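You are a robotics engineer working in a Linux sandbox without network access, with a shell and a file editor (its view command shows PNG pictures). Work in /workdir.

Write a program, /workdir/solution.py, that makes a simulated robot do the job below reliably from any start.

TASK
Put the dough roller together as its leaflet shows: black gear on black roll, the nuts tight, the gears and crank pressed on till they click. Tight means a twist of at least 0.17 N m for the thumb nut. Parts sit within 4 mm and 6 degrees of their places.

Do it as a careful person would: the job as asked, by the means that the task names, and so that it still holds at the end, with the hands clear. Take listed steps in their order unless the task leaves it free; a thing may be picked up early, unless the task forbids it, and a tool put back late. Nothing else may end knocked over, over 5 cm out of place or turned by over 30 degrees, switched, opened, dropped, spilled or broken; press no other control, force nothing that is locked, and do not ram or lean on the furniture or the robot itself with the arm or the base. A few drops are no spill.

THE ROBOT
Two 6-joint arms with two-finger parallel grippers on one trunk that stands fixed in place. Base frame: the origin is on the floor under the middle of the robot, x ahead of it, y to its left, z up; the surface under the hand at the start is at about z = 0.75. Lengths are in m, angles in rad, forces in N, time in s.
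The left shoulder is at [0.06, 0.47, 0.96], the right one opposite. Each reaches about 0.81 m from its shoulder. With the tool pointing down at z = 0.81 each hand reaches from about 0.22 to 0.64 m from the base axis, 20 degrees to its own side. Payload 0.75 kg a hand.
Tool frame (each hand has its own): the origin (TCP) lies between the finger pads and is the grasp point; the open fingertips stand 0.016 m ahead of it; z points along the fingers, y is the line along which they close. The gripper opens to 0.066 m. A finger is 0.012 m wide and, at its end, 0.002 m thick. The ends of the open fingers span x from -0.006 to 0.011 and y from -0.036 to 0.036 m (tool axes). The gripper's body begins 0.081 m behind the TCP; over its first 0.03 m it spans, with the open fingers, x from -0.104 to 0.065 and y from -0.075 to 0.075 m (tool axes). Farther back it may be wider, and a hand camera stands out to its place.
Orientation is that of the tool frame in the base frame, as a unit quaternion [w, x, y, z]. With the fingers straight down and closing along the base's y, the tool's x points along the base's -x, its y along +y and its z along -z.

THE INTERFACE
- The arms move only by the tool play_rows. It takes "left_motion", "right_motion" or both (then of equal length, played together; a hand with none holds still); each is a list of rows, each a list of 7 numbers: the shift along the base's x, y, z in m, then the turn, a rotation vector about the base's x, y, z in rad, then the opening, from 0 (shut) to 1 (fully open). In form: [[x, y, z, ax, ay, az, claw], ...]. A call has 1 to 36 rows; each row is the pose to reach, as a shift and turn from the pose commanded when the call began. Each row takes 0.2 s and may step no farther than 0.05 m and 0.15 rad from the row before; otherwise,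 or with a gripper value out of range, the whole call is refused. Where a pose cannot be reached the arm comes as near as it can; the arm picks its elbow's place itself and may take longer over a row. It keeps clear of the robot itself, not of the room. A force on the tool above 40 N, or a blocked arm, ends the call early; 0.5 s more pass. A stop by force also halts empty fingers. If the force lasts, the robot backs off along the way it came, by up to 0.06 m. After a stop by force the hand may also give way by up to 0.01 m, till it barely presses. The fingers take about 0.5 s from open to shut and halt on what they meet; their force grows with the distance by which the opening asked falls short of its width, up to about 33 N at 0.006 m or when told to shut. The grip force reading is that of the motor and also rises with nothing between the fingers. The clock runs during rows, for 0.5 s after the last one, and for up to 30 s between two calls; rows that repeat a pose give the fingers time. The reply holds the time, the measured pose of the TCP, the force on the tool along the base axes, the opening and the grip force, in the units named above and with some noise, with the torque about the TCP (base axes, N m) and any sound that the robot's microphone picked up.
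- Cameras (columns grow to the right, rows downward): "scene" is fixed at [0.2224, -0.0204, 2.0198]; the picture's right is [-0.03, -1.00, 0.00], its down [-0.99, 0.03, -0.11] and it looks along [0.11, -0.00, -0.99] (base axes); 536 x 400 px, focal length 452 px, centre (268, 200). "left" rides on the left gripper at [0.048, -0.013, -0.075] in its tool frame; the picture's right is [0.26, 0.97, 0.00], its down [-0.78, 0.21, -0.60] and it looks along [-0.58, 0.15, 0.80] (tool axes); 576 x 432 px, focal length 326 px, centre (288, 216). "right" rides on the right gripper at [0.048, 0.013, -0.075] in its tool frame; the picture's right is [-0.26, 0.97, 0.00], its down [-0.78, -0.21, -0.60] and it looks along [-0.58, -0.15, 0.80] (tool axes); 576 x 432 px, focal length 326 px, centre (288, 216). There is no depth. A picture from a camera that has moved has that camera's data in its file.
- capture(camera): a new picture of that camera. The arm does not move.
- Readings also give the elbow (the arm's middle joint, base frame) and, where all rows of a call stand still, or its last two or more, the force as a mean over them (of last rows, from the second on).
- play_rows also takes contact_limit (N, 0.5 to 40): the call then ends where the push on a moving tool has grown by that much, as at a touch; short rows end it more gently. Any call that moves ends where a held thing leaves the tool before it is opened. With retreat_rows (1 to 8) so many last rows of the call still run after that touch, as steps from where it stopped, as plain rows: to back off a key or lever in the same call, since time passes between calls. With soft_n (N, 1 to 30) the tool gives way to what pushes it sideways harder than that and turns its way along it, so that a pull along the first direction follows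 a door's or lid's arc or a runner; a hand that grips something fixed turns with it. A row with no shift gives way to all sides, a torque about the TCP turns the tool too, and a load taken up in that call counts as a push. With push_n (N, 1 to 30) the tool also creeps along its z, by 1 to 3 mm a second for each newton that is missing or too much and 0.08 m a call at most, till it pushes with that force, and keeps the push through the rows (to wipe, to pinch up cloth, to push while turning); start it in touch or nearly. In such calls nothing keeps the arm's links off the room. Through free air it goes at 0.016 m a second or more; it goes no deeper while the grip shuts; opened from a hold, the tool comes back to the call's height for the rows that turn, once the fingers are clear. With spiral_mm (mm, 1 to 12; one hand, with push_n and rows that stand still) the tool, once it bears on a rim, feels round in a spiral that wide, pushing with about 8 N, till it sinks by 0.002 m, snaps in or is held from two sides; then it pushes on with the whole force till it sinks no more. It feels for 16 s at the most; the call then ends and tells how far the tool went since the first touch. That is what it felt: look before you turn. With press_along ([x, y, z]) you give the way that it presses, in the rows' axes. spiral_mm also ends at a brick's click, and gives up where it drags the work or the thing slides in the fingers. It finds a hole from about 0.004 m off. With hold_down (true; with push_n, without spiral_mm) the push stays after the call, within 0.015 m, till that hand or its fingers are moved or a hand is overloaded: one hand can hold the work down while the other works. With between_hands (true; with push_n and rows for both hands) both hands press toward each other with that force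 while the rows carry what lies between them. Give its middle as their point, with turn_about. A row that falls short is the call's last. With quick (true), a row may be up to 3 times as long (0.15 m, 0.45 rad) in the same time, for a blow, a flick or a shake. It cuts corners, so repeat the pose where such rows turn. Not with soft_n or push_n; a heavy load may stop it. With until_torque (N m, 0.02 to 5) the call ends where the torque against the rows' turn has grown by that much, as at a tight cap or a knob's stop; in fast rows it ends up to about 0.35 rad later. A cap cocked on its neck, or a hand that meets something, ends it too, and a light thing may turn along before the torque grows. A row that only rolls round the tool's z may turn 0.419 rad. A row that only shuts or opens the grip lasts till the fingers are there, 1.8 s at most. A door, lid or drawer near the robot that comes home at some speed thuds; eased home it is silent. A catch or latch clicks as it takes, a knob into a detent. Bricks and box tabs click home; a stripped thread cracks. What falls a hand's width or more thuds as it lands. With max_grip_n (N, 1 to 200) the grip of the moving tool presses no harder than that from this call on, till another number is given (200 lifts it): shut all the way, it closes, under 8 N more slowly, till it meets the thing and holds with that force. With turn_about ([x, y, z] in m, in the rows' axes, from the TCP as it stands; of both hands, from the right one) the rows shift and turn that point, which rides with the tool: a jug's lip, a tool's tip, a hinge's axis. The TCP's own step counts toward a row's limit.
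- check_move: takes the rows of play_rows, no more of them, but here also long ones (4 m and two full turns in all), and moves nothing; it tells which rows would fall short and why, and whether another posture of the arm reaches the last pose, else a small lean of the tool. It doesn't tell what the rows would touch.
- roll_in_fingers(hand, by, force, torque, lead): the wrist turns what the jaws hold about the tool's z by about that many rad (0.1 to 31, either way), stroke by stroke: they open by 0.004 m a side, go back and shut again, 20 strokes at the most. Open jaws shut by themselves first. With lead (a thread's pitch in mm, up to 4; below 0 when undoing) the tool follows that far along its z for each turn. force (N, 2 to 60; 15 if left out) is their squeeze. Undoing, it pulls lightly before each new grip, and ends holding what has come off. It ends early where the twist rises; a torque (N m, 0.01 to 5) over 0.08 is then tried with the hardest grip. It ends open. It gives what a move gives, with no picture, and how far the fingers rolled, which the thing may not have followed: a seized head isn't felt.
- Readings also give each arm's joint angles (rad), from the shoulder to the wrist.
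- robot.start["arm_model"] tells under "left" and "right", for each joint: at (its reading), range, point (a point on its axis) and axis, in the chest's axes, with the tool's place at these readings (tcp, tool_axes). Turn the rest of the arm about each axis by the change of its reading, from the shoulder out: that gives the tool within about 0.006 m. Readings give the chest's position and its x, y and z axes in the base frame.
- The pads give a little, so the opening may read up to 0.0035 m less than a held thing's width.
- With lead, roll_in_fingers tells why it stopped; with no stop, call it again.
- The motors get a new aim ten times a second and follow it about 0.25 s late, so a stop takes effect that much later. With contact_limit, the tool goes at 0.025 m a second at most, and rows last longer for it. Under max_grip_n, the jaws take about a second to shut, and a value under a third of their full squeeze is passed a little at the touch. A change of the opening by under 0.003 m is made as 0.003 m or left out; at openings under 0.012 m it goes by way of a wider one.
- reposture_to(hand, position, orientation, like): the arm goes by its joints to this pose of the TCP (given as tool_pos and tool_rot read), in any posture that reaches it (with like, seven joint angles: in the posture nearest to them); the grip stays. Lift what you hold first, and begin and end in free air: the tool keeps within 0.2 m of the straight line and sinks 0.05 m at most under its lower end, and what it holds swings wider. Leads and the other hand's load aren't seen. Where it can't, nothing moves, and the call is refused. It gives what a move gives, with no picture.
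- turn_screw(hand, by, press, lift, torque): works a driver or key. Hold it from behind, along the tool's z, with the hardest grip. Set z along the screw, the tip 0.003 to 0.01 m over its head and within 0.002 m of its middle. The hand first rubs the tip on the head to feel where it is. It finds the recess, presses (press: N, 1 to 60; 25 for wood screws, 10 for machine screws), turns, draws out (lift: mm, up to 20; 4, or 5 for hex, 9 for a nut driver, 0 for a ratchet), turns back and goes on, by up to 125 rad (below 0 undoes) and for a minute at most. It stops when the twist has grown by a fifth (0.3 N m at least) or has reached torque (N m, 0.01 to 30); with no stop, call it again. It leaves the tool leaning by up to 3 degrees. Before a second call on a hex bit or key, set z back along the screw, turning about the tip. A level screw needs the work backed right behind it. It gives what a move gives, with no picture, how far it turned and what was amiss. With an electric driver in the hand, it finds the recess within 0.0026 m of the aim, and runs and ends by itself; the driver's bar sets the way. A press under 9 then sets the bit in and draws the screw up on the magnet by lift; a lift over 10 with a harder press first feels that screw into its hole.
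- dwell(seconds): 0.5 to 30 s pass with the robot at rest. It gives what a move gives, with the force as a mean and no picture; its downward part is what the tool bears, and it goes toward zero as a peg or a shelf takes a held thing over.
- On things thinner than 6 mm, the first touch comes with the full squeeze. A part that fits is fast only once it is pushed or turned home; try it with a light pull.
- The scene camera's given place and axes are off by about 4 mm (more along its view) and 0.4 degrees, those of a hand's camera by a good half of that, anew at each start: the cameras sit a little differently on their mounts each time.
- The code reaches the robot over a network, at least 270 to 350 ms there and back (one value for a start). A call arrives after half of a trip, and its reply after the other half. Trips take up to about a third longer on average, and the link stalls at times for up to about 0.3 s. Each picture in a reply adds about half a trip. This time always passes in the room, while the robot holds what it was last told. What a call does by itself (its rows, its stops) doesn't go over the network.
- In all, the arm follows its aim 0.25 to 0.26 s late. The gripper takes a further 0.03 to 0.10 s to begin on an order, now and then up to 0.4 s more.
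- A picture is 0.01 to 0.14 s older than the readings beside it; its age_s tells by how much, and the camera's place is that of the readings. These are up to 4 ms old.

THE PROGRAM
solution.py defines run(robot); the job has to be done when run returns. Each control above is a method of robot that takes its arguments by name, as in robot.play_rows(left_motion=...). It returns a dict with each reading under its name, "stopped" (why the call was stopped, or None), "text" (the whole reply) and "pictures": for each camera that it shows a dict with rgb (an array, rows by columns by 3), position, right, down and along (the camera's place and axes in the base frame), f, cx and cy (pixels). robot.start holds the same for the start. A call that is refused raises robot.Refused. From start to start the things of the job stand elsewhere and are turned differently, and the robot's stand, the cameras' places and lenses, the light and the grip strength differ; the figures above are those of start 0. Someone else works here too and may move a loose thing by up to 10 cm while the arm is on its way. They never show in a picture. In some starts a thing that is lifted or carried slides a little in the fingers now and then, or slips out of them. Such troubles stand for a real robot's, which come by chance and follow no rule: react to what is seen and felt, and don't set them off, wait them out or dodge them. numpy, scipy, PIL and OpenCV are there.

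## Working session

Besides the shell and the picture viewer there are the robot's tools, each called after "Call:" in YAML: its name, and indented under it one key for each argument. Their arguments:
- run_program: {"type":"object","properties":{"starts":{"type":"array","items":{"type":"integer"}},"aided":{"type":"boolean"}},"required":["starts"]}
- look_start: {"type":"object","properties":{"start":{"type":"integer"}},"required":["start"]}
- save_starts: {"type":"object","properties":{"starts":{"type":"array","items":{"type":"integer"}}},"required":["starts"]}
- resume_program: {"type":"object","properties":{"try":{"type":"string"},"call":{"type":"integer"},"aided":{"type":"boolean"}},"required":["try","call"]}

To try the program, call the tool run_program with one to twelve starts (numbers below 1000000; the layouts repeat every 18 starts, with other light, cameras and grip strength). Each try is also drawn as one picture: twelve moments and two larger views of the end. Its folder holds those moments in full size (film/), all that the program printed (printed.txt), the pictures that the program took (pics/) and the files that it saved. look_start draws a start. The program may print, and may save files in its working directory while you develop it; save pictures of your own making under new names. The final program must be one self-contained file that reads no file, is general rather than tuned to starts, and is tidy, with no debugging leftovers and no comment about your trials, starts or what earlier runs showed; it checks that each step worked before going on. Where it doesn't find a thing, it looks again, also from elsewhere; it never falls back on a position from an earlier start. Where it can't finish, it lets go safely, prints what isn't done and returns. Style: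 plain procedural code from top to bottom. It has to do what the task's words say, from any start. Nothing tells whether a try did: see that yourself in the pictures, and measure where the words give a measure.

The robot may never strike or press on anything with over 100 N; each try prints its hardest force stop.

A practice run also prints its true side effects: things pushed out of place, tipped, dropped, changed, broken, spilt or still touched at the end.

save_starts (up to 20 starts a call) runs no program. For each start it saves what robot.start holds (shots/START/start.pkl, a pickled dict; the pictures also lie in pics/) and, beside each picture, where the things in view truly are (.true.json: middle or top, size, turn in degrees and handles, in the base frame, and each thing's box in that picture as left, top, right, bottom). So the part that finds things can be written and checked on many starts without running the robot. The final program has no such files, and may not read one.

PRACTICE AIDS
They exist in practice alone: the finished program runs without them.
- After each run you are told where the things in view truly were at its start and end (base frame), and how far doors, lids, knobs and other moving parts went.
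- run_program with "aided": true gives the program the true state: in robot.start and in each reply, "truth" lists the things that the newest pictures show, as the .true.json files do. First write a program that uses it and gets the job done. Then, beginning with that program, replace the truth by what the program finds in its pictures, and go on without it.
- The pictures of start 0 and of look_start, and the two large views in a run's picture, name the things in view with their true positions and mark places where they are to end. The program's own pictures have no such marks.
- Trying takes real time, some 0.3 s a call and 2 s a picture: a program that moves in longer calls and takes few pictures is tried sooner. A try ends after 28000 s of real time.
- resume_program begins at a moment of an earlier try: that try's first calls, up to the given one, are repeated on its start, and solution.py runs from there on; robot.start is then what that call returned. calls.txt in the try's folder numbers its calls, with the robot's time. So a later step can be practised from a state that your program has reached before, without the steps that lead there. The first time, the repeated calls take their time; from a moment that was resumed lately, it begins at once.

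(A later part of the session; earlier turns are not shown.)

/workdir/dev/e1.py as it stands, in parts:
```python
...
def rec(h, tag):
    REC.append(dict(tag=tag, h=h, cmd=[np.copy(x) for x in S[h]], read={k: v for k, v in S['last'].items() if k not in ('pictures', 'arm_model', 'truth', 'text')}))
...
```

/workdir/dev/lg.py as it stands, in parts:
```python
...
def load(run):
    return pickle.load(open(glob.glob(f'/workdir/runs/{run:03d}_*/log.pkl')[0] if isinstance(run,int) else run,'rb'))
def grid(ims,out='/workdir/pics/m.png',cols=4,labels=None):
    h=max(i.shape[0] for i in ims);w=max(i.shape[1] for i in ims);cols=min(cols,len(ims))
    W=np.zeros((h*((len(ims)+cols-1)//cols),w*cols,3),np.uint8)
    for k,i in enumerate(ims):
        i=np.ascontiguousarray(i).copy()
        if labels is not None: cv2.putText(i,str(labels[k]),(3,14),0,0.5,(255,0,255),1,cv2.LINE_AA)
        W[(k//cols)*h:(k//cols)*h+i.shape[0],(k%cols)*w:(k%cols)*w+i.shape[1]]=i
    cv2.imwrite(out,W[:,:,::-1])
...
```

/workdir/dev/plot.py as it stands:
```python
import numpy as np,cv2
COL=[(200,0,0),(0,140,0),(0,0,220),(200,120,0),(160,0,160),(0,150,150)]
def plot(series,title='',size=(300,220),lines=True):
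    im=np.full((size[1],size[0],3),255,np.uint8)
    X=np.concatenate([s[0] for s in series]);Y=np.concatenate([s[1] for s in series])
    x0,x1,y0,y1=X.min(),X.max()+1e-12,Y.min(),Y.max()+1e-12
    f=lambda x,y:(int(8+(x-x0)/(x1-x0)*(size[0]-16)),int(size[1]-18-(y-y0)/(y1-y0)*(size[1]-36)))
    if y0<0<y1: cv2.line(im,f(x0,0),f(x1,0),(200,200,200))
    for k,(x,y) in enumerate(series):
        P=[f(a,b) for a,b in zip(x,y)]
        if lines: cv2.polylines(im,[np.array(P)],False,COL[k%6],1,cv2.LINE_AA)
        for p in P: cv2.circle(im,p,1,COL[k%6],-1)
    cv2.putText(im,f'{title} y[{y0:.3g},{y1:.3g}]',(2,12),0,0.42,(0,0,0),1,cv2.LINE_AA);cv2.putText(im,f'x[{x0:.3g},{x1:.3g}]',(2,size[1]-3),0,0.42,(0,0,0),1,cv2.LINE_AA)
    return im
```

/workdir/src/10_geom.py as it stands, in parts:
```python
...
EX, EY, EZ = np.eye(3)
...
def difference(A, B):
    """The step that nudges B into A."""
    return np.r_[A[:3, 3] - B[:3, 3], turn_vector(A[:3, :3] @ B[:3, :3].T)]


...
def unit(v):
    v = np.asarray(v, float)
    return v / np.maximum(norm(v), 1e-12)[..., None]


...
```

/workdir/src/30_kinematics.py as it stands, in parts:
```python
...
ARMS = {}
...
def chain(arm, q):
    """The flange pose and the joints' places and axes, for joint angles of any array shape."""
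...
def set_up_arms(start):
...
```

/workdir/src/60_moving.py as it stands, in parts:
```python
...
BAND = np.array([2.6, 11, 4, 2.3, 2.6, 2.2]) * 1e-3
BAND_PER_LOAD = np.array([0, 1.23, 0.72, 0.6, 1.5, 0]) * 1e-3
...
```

View /workdir/runs/013_start9/film.png

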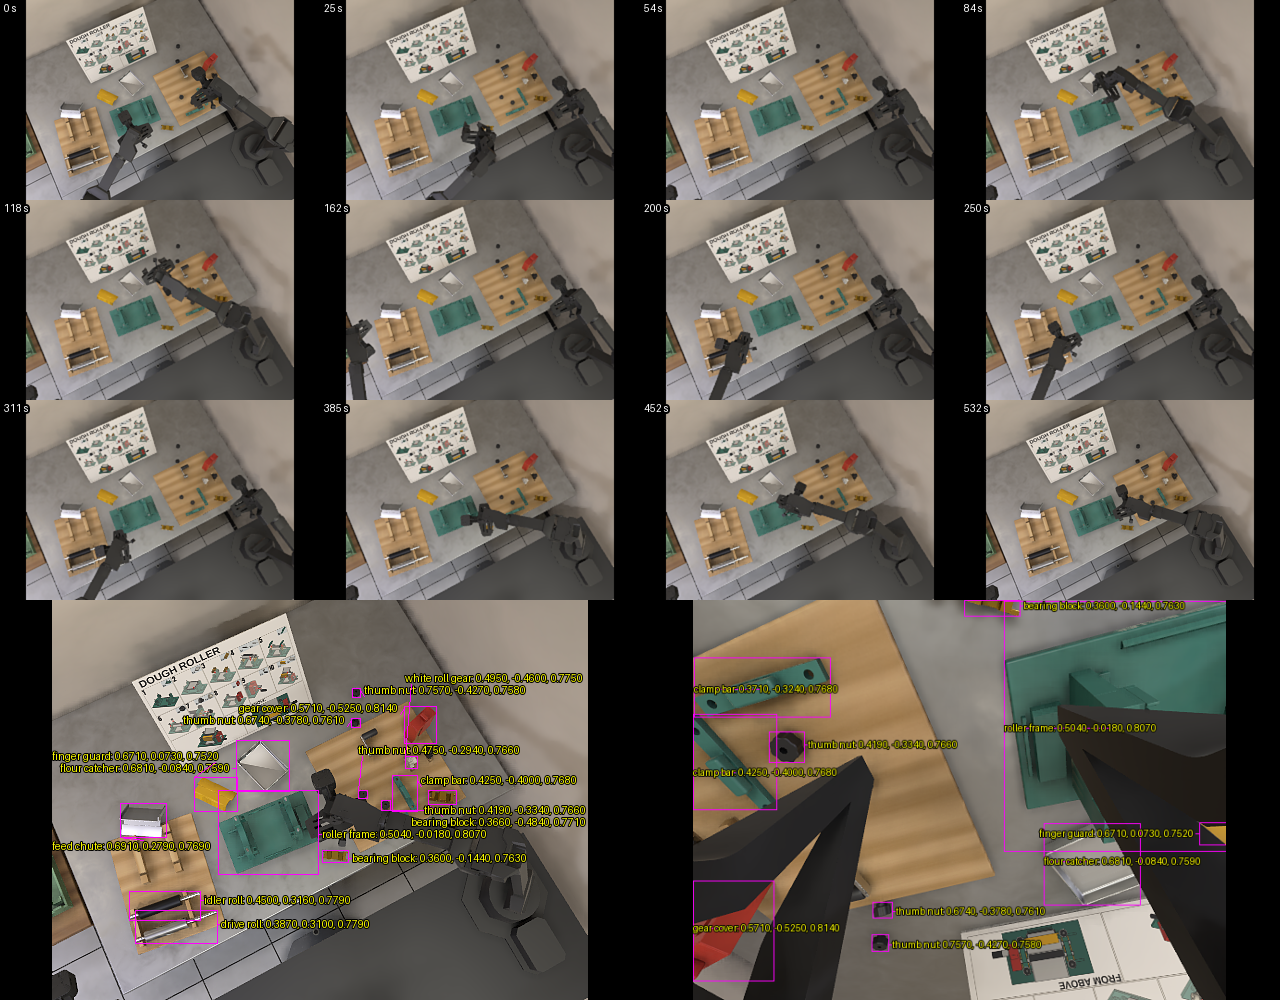

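```bash
cd /workdir && cat > dev/j7.py <<'E'
import pickle,numpy as np
np.set_printoptions(precision=1,suppress=True,linewidth=200)
R=pickle.load(open('runs/013_start9/rec.pkl','rb'))
for h,q0,qt,q1,trim,g in R[:28]+R[84:112]:
    print(h[0],'want',(qt-q0)*1e3,'miss',(qt-q1)*1e3,'trim',trim[0]*1e3,trim[1]*1e3)
E
python3 dev/j7.py; cat dev/j5.py dev/e1.py
```

```text
l want [ 3.9 -9.7  5.  -1.5  6.2  0. ] miss [ 2.8 -9.3  3.9 -1.7  3.6  1.8] trim [ 0.  -3.2  0.  -0.7  0.   0. ] [1.1 0.  1.6 0.  1.5 0. ]
l want [ 2.8 -9.3  3.9 -1.7  3.6  1.8] miss [-0.  -7.1  3.  -1.8 -3.1  1.6] trim [ 0.  -8.2  0.  -1.9  0.   0. ] [ 1.1  0.   3.7  0.  -0.7  1.1]
l want [-0.  -7.1  3.  -1.8 -3.1  1.6] miss [ 0.9  1.4  2.7 -0.8 -0.9  2.2] trim [ 0.  -7.2  0.  -2.5 -0.6  0. ] [ 1.1  0.   5.6  0.  -0.7  2.6]
l want [ 0.9  1.4  2.7 -0.8 -0.9  2.2] miss [ 0.3 -3.5  3.1  0.2 -5.6  1.7] trim [ 0.  -7.2  0.  -2.3 -4.6  0. ] [ 1.3 -2.4  7.7  0.  -0.7  3.8]
l want [  0.3  24.6  64.9   0.1 -95.5   2.1] miss [-0.9  0.3 -0.5  0.8 -0.2 -6.5] trim [ 0.  -7.2  0.  -2.3 -4.7  0. ] [ 1.3 -2.3  7.5  0.  -0.7  1.2]
l want [-0.9  0.3 -0.5  0.8 -0.2 -6.5] miss [ 1.7  0.2  1.8 -0.6 -1.7  4.7] trim [ 1.2 -7.2  0.5 -2.3 -4.8  3.3] [ 1.3 -2.3  7.5 -0.4 -0.7  1.2]
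l want [ 1.7  0.2  1.8 -0.6 -1.7  4.7] miss [-1.1  0.3 -3.5  2.9  5.8  0.4] trim [ 1.2 -7.2  0.5 -1.4 -0.7  3.3] [ 0.5 -2.2  5.1 -0.4 -0.7  1.5]
l want [-1.1  0.3 -3.5  2.9  5.8  0.4] miss [ 0.5  0.7 -2.7  1.   2.9 -1.3] trim [ 1.6 -7.2 -1.4 -1.4 -0.7  3.3] [ 0.5 -2.2  5.1  0.3  1.3  1.3]
l want [  0.5   6.2   6.5   0.9 -11.8  -1.2] miss [-0.3  1.1  5.2 -0.9 -5.4 -1.6] trim [ 1.6 -7.2 -1.4 -1.4 -2.9  2.6] [ 0.5 -1.7  7.2 -0.1  1.3  1.3]
l want [-0.3  1.1  5.2 -0.9 -5.4 -1.6] miss [-1.9  1.5 -1.2 -1.4 -0.5 -2.7] trim [ 1.4 -7.2 -1.4 -2.3 -3.2  0.7] [ 0.5 -0.7  6.3 -0.1  1.3  1.3]
l want [-1.9  1.5 -1.2 -1.4 -0.5 -2.7] miss [-2.3  0.5  2.5  2.7  1.5 -2.7] trim [-0.2 -7.2  0.4 -0.4 -2.8 -1.2] [ 0.5 -0.3  6.3 -0.1  1.3  1.3]
l want [-2.3  0.5  2.5  2.7  1.5 -2.7] miss [-0.7  0.2 -1.8 -1.6  0.7 -1.7] trim [-0.7 -7.2  0.4 -0.4 -2.8 -2.3] [ 0.5 -0.2  5.1 -1.2  1.8  1.3]
l want [-5.5  2.8 -5.7 -1.6  2.  -6.5] miss [ 0.2  0.8 -2.   0.6  0.6  3. ] trim [-0.6 -7.2 -0.4 -0.2 -2.8 -1.1] [ 0.5  0.1  5.1 -1.2  2.   1.3]
l want [ 0.2  0.8 -2.   0.6  0.6  3. ] miss [-2.3  1.  -1.8  0.7 -1.   0.9] trim [-0.6 -7.2 -1.7 -0.2 -2.8 -1.1] [ 0.4  0.8  5.1 -0.9  1.6  1.9]
l want [-2.3  1.  -1.8  0.7 -1.   0.9] miss [ 1.5  1.  -1.5  0.8  3.2 -0.4] trim [ 0.4 -7.2 -2.8 -0.2 -0.6 -1.1] [ 0.4  1.5  5.1 -0.4  1.6  1.6]
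l want [ 1.5  1.  -1.5  0.8  3.2 -0.4] miss [-2.3 -1.6  3.5 -1.6 -4.4 -0.1] trim [ 0.4 -7.2 -0.3 -0.2 -0.6 -1.2] [-1.2  0.4  5.1 -1.5 -1.5  1.6]
l want [-0.6  0.5  0.3 -1.6 -3.2  1.6] miss [-0.1  0.6  0.9  0.5 -3.1  2.3] trim [ 0.4 -7.2 -0.3  0.  -1.8 -1.2] [-1.2  0.5  5.1 -1.5 -1.5  2.5]
l want [-0.1  0.6  0.9  0.5 -3.1  2.3] miss [ 0.3  0.2 -4.8  0.8  2.4  1.6] trim [ 0.4 -7.2 -0.3  0.  -0.1 -1.2] [-1.2  0.6  1.8 -1.3 -1.5  3.6]
l want [ 0.3  0.2 -4.8  0.8  2.4  1.6] miss [ 0.9  0.8 -4.3 -0.   2.6 -2.7] trim [ 0.4 -7.2 -3.3  0.  -0.1 -1.2] [-1.1  0.6  1.8 -1.3  0.4  1.8]
l want [ 0.9  0.8 -4.3 -0.   2.6 -2.7] miss [ 0.8  1.2 -3.2  0.8 -0.2  2.9] trim [ 0.4 -7.2 -5.6  0.  -0.1  0.8] [-0.6  1.4  1.8 -1.3  0.2  1.8]
l want [  0.8  12.7  14.4   0.8 -29.4   3. ] miss [ 0.1  0.3  4.6  0.7 -6.  -4.5] trim [ 0.4 -7.2 -5.6  0.  -2.5  0.8] [-0.5  1.5  3.6 -1.   0.2 -0. ]
l want [ 0.1  0.3  4.6  0.7 -6.  -4.5] miss [ 0.3  0.8  2.8  2.2 -4.2 -0.8] trim [ 0.4 -7.2 -5.6  0.  -5.5  0.3] [-0.5  1.6  5.5  0.3  0.2 -0. ]
l want [ 0.3  0.8  2.8  2.2 -4.2 -0.8] miss [-1.7  0.4  0.8  0.7 -4.  -4.8] trim [ 0.4 -7.2 -5.6  0.  -8.2 -2.9] [-0.7  1.9  6.1  0.8  0.2 -0. ]
l want [-1.7  0.4  0.8  0.7 -4.  -4.8] miss [-2.2  0.7  0.7 -2.5  2.9  4.3] trim [-1.2 -7.2 -5.6  0.  -6.2  0.1] [-0.7  2.   6.6 -0.6  0.2 -0. ]
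l want [ -2.2 -21.5 -35.8  -2.4  61.6   4. ] miss [-1.3 -3.1 13.7 -0.8 -0.8 -1. ] trim [-1.7 -8.4 -2.4 -0.3 -6.2  0.1] [-0.7  2.   6.6 -0.6 -0.1 -0.4]
l want [-1.3 -3.1 13.7 -0.8 -0.8 -1. ] miss [-0.9  1.9 -1.5  3.5  7.1 -4.4] trim [-2.3 -7.1 -2.4  2.  -1.8 -3. ] [-0.7  2.   5.5 -0.6 -0.1 -0.4]
l want [-0.9  1.9 -1.5  3.5  7.1 -4.4] miss [ 1.1 -1.1 -1.   2.2  1.6 -0.7] trim [-1.5 -7.1 -3.1  2.  -1.8 -3.4] [-0.7  1.2  5.5  1.   1.  -0.4]
l want [ 1.1 -1.1 -1.   2.2  1.6 -0.7] miss [-0.9  5.5  2.9 -1.6 -1.3  2.4] trim [-1.5 -3.3 -1.1  2.  -1.8 -2.2] [-1.3  1.2  5.5 -0.1  0.1 -0.4]
r want [ 3.2  4.5  0.9  2.5 -6.8 -0.3] miss [ 0.9  2.9  0.4 -0.5 -1.   1.3] trim [ 0.   0.   0.   0.  -0.4  0.1] [ 0.4  1.2  0.2 -0.2  0.   0. ]
r want [ 0.9  2.9  0.4 -0.5 -1.   1.3] miss [ 1.   2.9 -0.1  2.3  0.3  1.2] trim [ 0.   0.   0.   0.5 -0.2  0.1] [ 1.1  3.2  0.2 -0.2  0.   0.8]
r want [ 1.   2.9 -0.1  2.3  0.3  1.2] miss [ 3.1  1.3 -0.8 -1.4  0.3  4.1] trim [ 0.   0.  -0.   0.5 -0.2  0.1] [ 3.2  4.1  0.2 -1.1  0.   3.7]
r want [ 3.1  1.3 -0.8 -1.4  0.3  4.1] miss [ 0.1 -4.4  2.  -1.2 -1.2  1.1] trim [ 0.   0.   1.4 -0.3 -0.2  0.1] [ 3.3  1.1  0.2 -1.1 -0.1  4.4]
r want [  0.1  21.1  65.4  -1.2 -90.    1.1] miss [ 0.2 -1.6 10.2  2.1 -6.3  1.2] trim [ 0.   0.   1.4  0.4 -2.7  0.1] [ 3.3  0.5  3.4 -1.1 -0.1  4.8]
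r want [ 0.2 -1.6 10.2  2.1 -6.3  1.2] miss [-1.6 -0.8 -0.8  2.2  1.9 -5.7] trim [ 0.  -0.6  1.4  0.4 -1.4  0.1] [ 3.2  0.5  2.8  0.4 -0.1  0.8]
r want [-1.6 -0.8 -0.8  2.2  1.9 -5.7] miss [ 0.6  0.  -0.3  2.  -1.5 -2.8] trim [ 0.4 -0.5  1.2  0.4 -1.4 -1.9] [ 3.2  0.5  2.8  1.8 -1.2  0.8]
r want [ 0.6  0.  -0.3  2.  -1.5 -2.8] miss [-0.3 -0.   0.3 -2.8 -0.9  2.7] trim [ 0.4 -0.5  1.2  0.4 -2.  -0. ] [ 3.1  0.5  2.8 -0.2 -1.2  0.8]
r want [ -0.3   5.    9.8  -2.8 -15.4   2.7] miss [-1.3  5.2  3.1  0.9 -4.2 -0.7] trim [ 0.4 -0.5  1.2  0.7 -3.7 -0. ] [ 3.1  2.5  4.1 -0.2 -1.2  0.5]
r want [-1.3  5.2  3.1  0.9 -4.2 -0.7] miss [-1.6 -0.7 -6.4  1.1  5.  -0.4] trim [-0.8 -0.5  1.2  0.7 -0.2 -0.2] [ 3.1  2.  -0.4  0.6 -1.2  0.5]
r want [-1.6 -0.7 -6.4  1.1  5.  -0.4] miss [-1.4  0.4 -4.4  0.7  4.   1.3] trim [-1.7 -0.3 -1.9  0.7 -0.2 -0. ] [ 3.1  2.  -0.4  1.   1.6  0.5]
r want [-1.4  0.4 -4.4  0.7  4.   1.3] miss [ 0.9  1.  -3.8 -2.4  3.   1.4] trim [-1.1 -0.3 -4.5  0.7 -0.2 -0. ] [ 3.1  2.2 -0.4 -0.1  3.7  1.5]
r want [ -0.8   7.8 -14.6  -2.4   7.   -0.3] miss [-0.4  3.1 -0.9  1.5  1.5 -0.4] trim [-1.2 -0.3 -4.9  1.3 -0.2 -0.1] [ 3.1  3.5 -0.4 -0.1  4.4  1.5]
r want [-0.4  3.1 -0.9  1.5  1.5 -0.4] miss [-0.9  0.4 -1.1 -1.  -1.1 -0.4] trim [-1.3 -0.3 -5.7  1.3 -0.2 -0.1] [ 3.1  3.7 -0.4 -0.8  3.6  1.5]
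r want [-0.9  0.4 -1.1 -1.  -1.1 -0.4] miss [ 0.1  0.3  1.   1.1  4.1 -0.3] trim [-1.3 -0.3 -5.   2.1  2.7 -0.2] [ 3.1  3.8 -0.4 -0.8  3.6  1.5]
r want [ 0.1  0.3  1.   1.1  4.1 -0.3] miss [-0.8 -0.   0.6  0.8 -7.9 -0.4] trim [-1.3 -0.3 -5.   2.1  2.7 -0.2] [ 3.1  3.8  0.  -0.2 -2.   1.5]
r want [-2.3 -2.4  4.4  0.8 -9.4 -1.9] miss [-0.6 -1.6  3.8  1.  -6.4  0.8] trim [-1.5 -0.9 -5.   2.1  0.1  0.1] [ 3.1  3.8  1.5  0.2 -2.   1.5]
r want [-0.6 -1.6  3.8  1.  -6.4  0.8] miss [-1.1 -0.3  2.3  1.1 -2.6 -2.1] trim [-1.9 -1.1 -5.   2.1 -1.7  0.1] [ 3.1  3.8  3.2  0.9 -2.   0.1]
r want [-1.1 -0.3  2.3  1.1 -2.6 -2.1] miss [-0.1 -0.8  0.5  0.5  0.7 -1.8] trim [-2.  -1.2 -5.   2.1 -1.2 -1.2] [ 3.1  3.8  3.5  1.3 -2.   0.1]
r want [-0.1 -0.8  0.5  0.5  0.7 -1.8] miss [-0.6 -0.4  0.5  1.3 -2.1 -2. ] trim [-2.  -1.5 -5.   2.1 -1.2 -2.6] [ 3.1  3.8  3.7  1.7 -3.2  0.1]
r want [ -0.6  10.3  18.6   1.3 -30.8  -2. ] miss [ 0.6  5.8 -6.1 -0.6  2.2 -0.7] trim [-1.9 -1.5 -5.   2.1 -0.3 -2.9] [ 3.1  6.1  1.2  1.5 -3.2  0.1]
r want [ 0.6  5.8 -6.1 -0.6  2.2 -0.7] miss [-0.6  0.5 -0.9 -0.8  1.3  2.8] trim [-1.9 -1.5 -5.7  1.8 -0.3 -1.3] [ 2.9  6.4  1.2  1.5 -2.3  0.1]
r want [-0.6  0.5 -0.9 -0.8  1.3  2.8] miss [-0.6  0.6 -0.4  1.5  1.7 -1.9] trim [-2.1 -1.5 -5.9  2.7 -0.3 -1.3] [ 2.9  6.6  1.2  1.5 -1.1 -1.2]
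r want [ -0.6 -19.9 -37.7   1.6  59.4  -1.9] miss [-2.  -7.4  8.7  0.9  0.6 -2. ] trim [-2.3 -4.4 -2.7  2.7 -0.3 -2.1] [ 2.9  6.6  1.2  1.8 -0.8 -1.2]
r want [-2.  -7.4  8.7  0.9  0.6 -2. ] miss [ 1.5 -0.2 -1.2 -2.5  2.1  3.2] trim [-1.3 -4.6 -2.7  2.7 -0.3  0.1] [ 2.9  6.6  0.4  0.1  0.1 -1.2]
r want [ 1.5 -0.2 -1.2 -2.5  2.1  3.2] miss [ 0.9 -0.2  2.2 -0.7  2.1  3. ] trim [-1.3 -4.6 -1.2  2.2 -0.3  0.1] [3.5 6.6 0.4 0.1 1.6 0.9]
r want [ 0.9 -0.2  2.2 -0.7  2.1  3. ] miss [-2.7  0.5 -4.9 -0.9  0.5 -0.9] trim [-1.3 -4.6 -1.2  1.8 -0.3  0.1] [ 1.6  6.6 -3.   0.1  1.9  0.2]
r want [ 1.4 -0.4 -0.6 -1.1 -0.8  1.2] miss [-1.2 -0.3  0.1  0.9  3.8  0.4] trim [-0.9 -3.2 -0.8  1.6  1.3  0.1] [ 0.7  4.6 -2.1  0.   1.4  0.3]
exec(open('dev/mfit.py').read());exec(open('dev/kin.py').read())
import base0 as B
from plot import plot
ims=[];ALL=[]
for n in (2,3,5,6):
  R=pickle.load(open(f'runs/011_start{n}/rec.pkl','rb'))
  for h in ('left','right'):
    D=[]
    for r in R:
        if r['h']!=h or isinstance(r['tag'],str) or r['read']['stopped']: continue
        q=np.array(r['read'][h+'_joint angles'])[[0,1,3,4,5,6]]
        qc=B.ik(h,*r['cmd'][:2],q[4]<0)
        if qc is None or np.abs(q-qc).max()>0.08: continue
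        T,P,A=chain(h,q);J=np.c_[np.cross(A,T[:3,3]-P),A]
        D.append(np.r_[q-qc,r['tag'],grav(h,q),J@np.r_[r['read'][h+'_mean force'],r['read'][h+'_torque']]])
    D=np.array(D);ALL.append(D);out=''
    for j in range(6):
        e,s,g=D[:,j],D[:,6+j],D[:,12+j]
        X=np.c_[g,-s,-s*np.abs(g)] if j in (1,2) else np.c_[g+1e-9,-s] if j in (3,4) else np.c_[-s]
        c=np.linalg.lstsq(X,e,rcond=None)[0];out+=f' j{j+1} {(c*1000).round(1)} {(e-X@c).std()*1000:.1f}'
    print(n,h[0],len(D),out)
D=np.vstack(ALL)
for j in range(6): ims.append(plot([(D[m,12+j]+1e-3*np.random.randn(m.sum()),D[m,j]*1000) for m in (D[:,6+j]>0,D[:,6+j]<0)],f'j{j+1} e vs g',lines=False))
for j in range(6): ims.append(plot([(D[m,j]*1000,D[m,18+j]) for m in (D[:,6+j]>0,D[:,6+j]<0)],f'j{j+1} tau vs e',lines=False))
grid(ims,cols=6)
for j in range(6):
    X=D[:,[j,12+j]]+[0,1e-9];c=np.linalg.lstsq(X,D[:,18+j],rcond=None)[0];print(j,c,(D[:,18+j]-X@c).std())
REC = []
def rec(h, tag):
    REC.append(dict(tag=tag, h=h, cmd=[np.copy(x) for x in S[h]], read={k: v for k, v in S['last'].items() if k not in ('pictures', 'arm_model', 'truth', 'text')}))
def cands(h, T, dists, els, rng, n=1500):
    out = []
    r = ortho(CAM[h][1]) @ np.array([0, -0.2, 1]); r /= np.linalg.norm(r)
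    for k in range(n):
        az, el, dist = rng.uniform(0, 6.28), np.radians(rng.uniform(*els)), rng.uniform(*dists)
        d = -np.array([np.cos(el) * np.cos(az), np.cos(el) * np.sin(az), np.sin(el)])
        R = rv(d * rng.uniform(0, 6.28)) @ Rot.align_vectors([d], [r])[0].as_matrix()
        p = T - d * dist - R @ CAM[h][0]
        P = p + HULL @ R.T
        if P[:, 2].min() < 0.95 or P[:, 0].max() > 0.7 or P[:, 0].min() < 0.15: continue
        for flip in (False, True):
            q = ik(h, p, R, flip)
            if q is not None and abs(q[3]) < 1.5 and q[1] < 1.0 and q[2] > 0.45 and -1.2 < q[4] < 2.05 and abs(q[5]) < 2.9 and abs(q[4]) > 0.2: out.append(q)
    return np.array(out)
def run(robot):
    init(robot)
    tr = robot.start['truth']; rng = np.random.default_rng(0)
    F = np.array([t for t in tr if t['name'] == 'roller frame'][0]['centre'])
    LOG.append(dict(cam='start', tag='start', start={k: v for k, v in robot.start.items() if k != 'arm_model'}))
    try:
        repost('right', [0.2, -0.6, 1.15], DOWN)
        repost('left', [0.2, 0.6, 1.15], DOWN)
        snap('scene')
        for h in ('left', 'right'):
            s = -SIDE[h]
            Q = cands(h, F, (0.27, 0.36), (40, 89), rng); W = np.array([2, 2, 1.5, 1, 1.5, 0.5]); ch = [Q[np.argmin(((Q - joints(h)) ** 2 * W ** 2).sum(1))]]
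            for k in range(5): ch.append(Q[np.argmax(np.min([((Q - c) ** 2 * W ** 2).sum(1) for c in ch], 0))])
            todo = [('frame', q) for q in sorted(ch, key=lambda q: q[5])]
            spots = [(0.36, 0.12), (0.42, 0.36), (0.66, 0.4), (0.68, 0.15)] if h == 'left' else [(0.36, 0.12), (0.38, 0.35), (0.42, 0.58), (0.68, 0.58), (0.7, 0.35), (0.68, 0.12)]
            for x, y in spots:
                Q = cands(h, np.array([x, y * s, 0.76]), (0.36, 0.42), (60, 89), rng, 500)
                if len(Q): todo.append(('survey', Q[np.argmin(((Q - todo[-1][1]) ** 2 * W ** 2).sum(1))]))
            for tag, q in todo:
                try: repost(h, *fk(h, q), q)
                except robot.Refused as e:
                    print('refused', tag, q.round(2), str(e)[:100]); continue
                if ident_on(F):
                    rec(h, 'repost')
                    for sg in (1, -1):
                        sg = sg * rng.choice([-1, 1], 6) if sg == 1 else -last
                        last = sg
                        goto(h, *fk(h, q - sg * 0.07), step=0.02, astep=0.06, hold=1)
                        goto(h, *fk(h, q), step=0.02, astep=0.06, hold=3); rec(h, sg)
                else: goto(h, *fk(h, q), hold=1)
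                snap(h, tag)
            repost(h, [0.2, 0.6 * s, 1.15], DOWN)
    finally:
        dump(); pickle.dump(REC, open('rec.pkl', 'wb'))
def ident_on(F):
    return round(F[0] * 1000) % 3 == 0
```

```bash
cd /workdir && cat dev/plot.py dev/lg.py && cat > dev/j7.py <<'E'
exec(open('dev/lib.py').read())
from plot import plot
D={}
for n in (9,12):
  R=pickle.load(open(f'runs/013_start{n}/rec.pkl','rb'))
  for k in range(1,len(R)):
    h,q0,qt,q1,trim,g=R[k]
    if R[k-1][0]!=h or np.abs(R[k-1][3]-q0).max()>0.02: continue
    tr=R[k-1][4];m=max(1,int(0))
    d=qt-q0; big=np.abs(d).max()>0.025
    cnt=1+big
    ways=np.clip(d/np.sqrt(cnt)/0.0008,-1,1);band=BAND+BAND_PER_LOAD*abs(g)+(tr[1]-tr[0])/2
    push=d+tr.mean(0)+0.9*ways*band
    D.setdefault((n,h),[]).append(np.r_[push,q1-q0,d+tr.mean(0),big])
ims=[]
for key in list(D)[:3]:
  A=np.array(D[key])*1000
  for j in range(6): ims.append(plot([(np.clip(A[m,j],-40,40),(A[m,j]-A[m,6+j])) for m in (A[:,18]==0,A[:,18]>0)],f'{key} j{j+1} lag vs push',lines=False))
grid(ims,cols=6)
E
python3 dev/j7.py
```

```text
import numpy as np,cv2
COL=[(200,0,0),(0,140,0),(0,0,220),(200,120,0),(160,0,160),(0,150,150)]
def plot(series,title='',size=(300,220),lines=True):
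    im=np.full((size[1],size[0],3),255,np.uint8)
    X=np.concatenate([s[0] for s in series]);Y=np.concatenate([s[1] for s in series])
    x0,x1,y0,y1=X.min(),X.max()+1e-12,Y.min(),Y.max()+1e-12
    f=lambda x,y:(int(8+(x-x0)/(x1-x0)*(size[0]-16)),int(size[1]-18-(y-y0)/(y1-y0)*(size[1]-36)))
    if y0<0<y1: cv2.line(im,f(x0,0),f(x1,0),(200,200,200))
    for k,(x,y) in enumerate(series):
        P=[f(a,b) for a,b in zip(x,y)]
        if lines: cv2.polylines(im,[np.array(P)],False,COL[k%6],1,cv2.LINE_AA)
        for p in P: cv2.circle(im,p,1,COL[k%6],-1)
    cv2.putText(im,f'{title} y[{y0:.3g},{y1:.3g}]',(2,12),0,0.42,(0,0,0),1,cv2.LINE_AA);cv2.putText(im,f'x[{x0:.3g},{x1:.3g}]',(2,size[1]-3),0,0.42,(0,0,0),1,cv2.LINE_AA)
    return im
import pickle,sys,numpy as np,cv2,glob
def load(run):
    return pickle.load(open(glob.glob(f'/workdir/runs/{run:03d}_*/log.pkl')[0] if isinstance(run,int) else run,'rb'))
def grid(ims,out='/workdir/pics/m.png',cols=4,labels=None):
    h=max(i.shape[0] for i in ims);w=max(i.shape[1] for i in ims);cols=min(cols,len(ims))
    W=np.zeros((h*((len(ims)+cols-1)//cols),w*cols,3),np.uint8)
    for k,i in enumerate(ims):
        i=np.ascontiguousarray(i).copy()
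        if labels is not None: cv2.putText(i,str(labels[k]),(3,14),0,0.5,(255,0,255),1,cv2.LINE_AA)
        W[(k//cols)*h:(k//cols)*h+i.shape[0],(k%cols)*w:(k%cols)*w+i.shape[1]]=i
    cv2.imwrite(out,W[:,:,::-1])
if __name__=='__main__':
    L=load(int(sys.argv[1]));tag=sys.argv[2];sc=float(sys.argv[3]);cols=int(sys.argv[4]);b=list(map(int,sys.argv[5:9])) or [0,0,576,432]
    idx=[i for i,l in enumerate(L) if l['tag']==tag] if not tag[0].isdigit() else list(map(int,tag.split(',')))
    grid([cv2.resize(L[i]['pic']['rgb'][b[1]:b[3],b[0]:b[2]],None,fx=sc,fy=sc,interpolation=cv2.INTER_CUBIC if sc>1 else cv2.INTER_AREA) for i in idx],cols=cols,labels=idx)
```

View /workdir/pics/m.png

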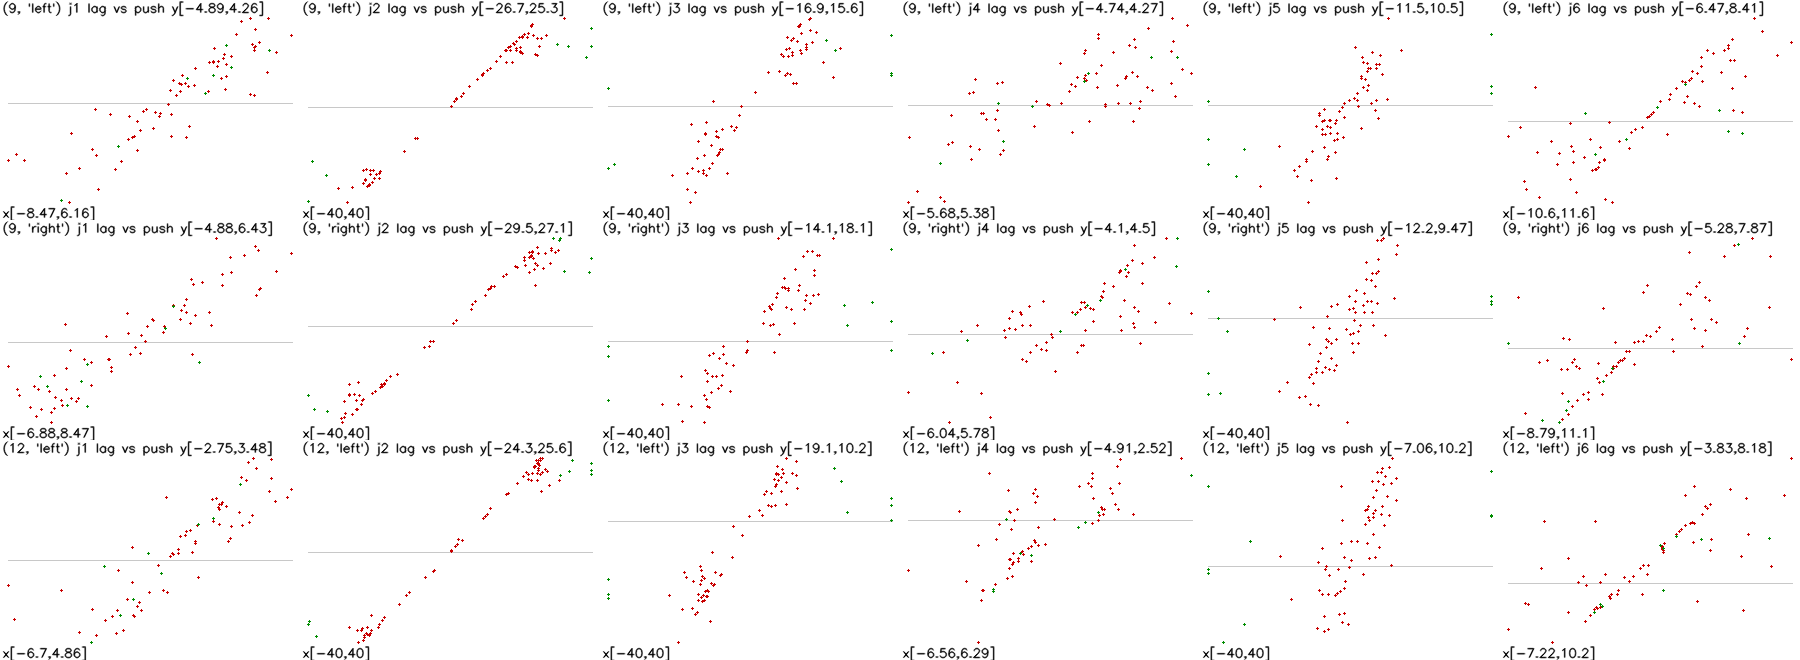

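```bash
cd /workdir && cat > dev/j8.py <<'E'
exec(open('dev/lib.py').read())
set_up_arms(pickle.load(open('shots/9/start.pkl','rb')))
for n in (9,12):
  R=pickle.load(open(f'runs/013_start{n}/rec.pkl','rb'));E={0:[],1:[]}
  for h,q0,qt,q1,trim,g in R:
    a=ARMS[h];A,B=chain(a,qt)[0],chain(a,q1)[0];d=difference(A,B);r=unit((A[:3,3]-a['shoulder'])*(1,1,0));t=np.cross(EZ,r)
    E[int(np.abs(qt-q0).max()>0.014)].append(np.r_[d[:3]@r,d[:3]@t,d[2],d[3:]@r,d[3:]@t,d[5]]*1000)
  for k in E: print(n,k,len(E[k]),'rms',np.sqrt(np.mean(np.square(E[k]),0)),'p90',np.percentile(np.abs(E[k]),90,axis=0))
E
python3 dev/j8.py
```

```text
9 0 143 rms [0.74 0.57 1.06 1.32 3.1  2.01] p90 [1.2  0.91 1.69 2.13 5.41 3.37]
9 1 24 rms [1.47 0.64 1.48 1.07 3.81 1.93] p90 [2.34 1.02 2.37 1.68 6.02 2.8 ]
12 0 137 rms [0.56 0.38 0.96 1.1  2.61 2.03] p90 [0.91 0.66 1.35 1.63 3.59 3.78]
12 1 24 rms [0.65 0.38 1.05 0.91 2.67 1.34] p90 [0.99 0.63 1.65 1.55 4.3  2.22]
```

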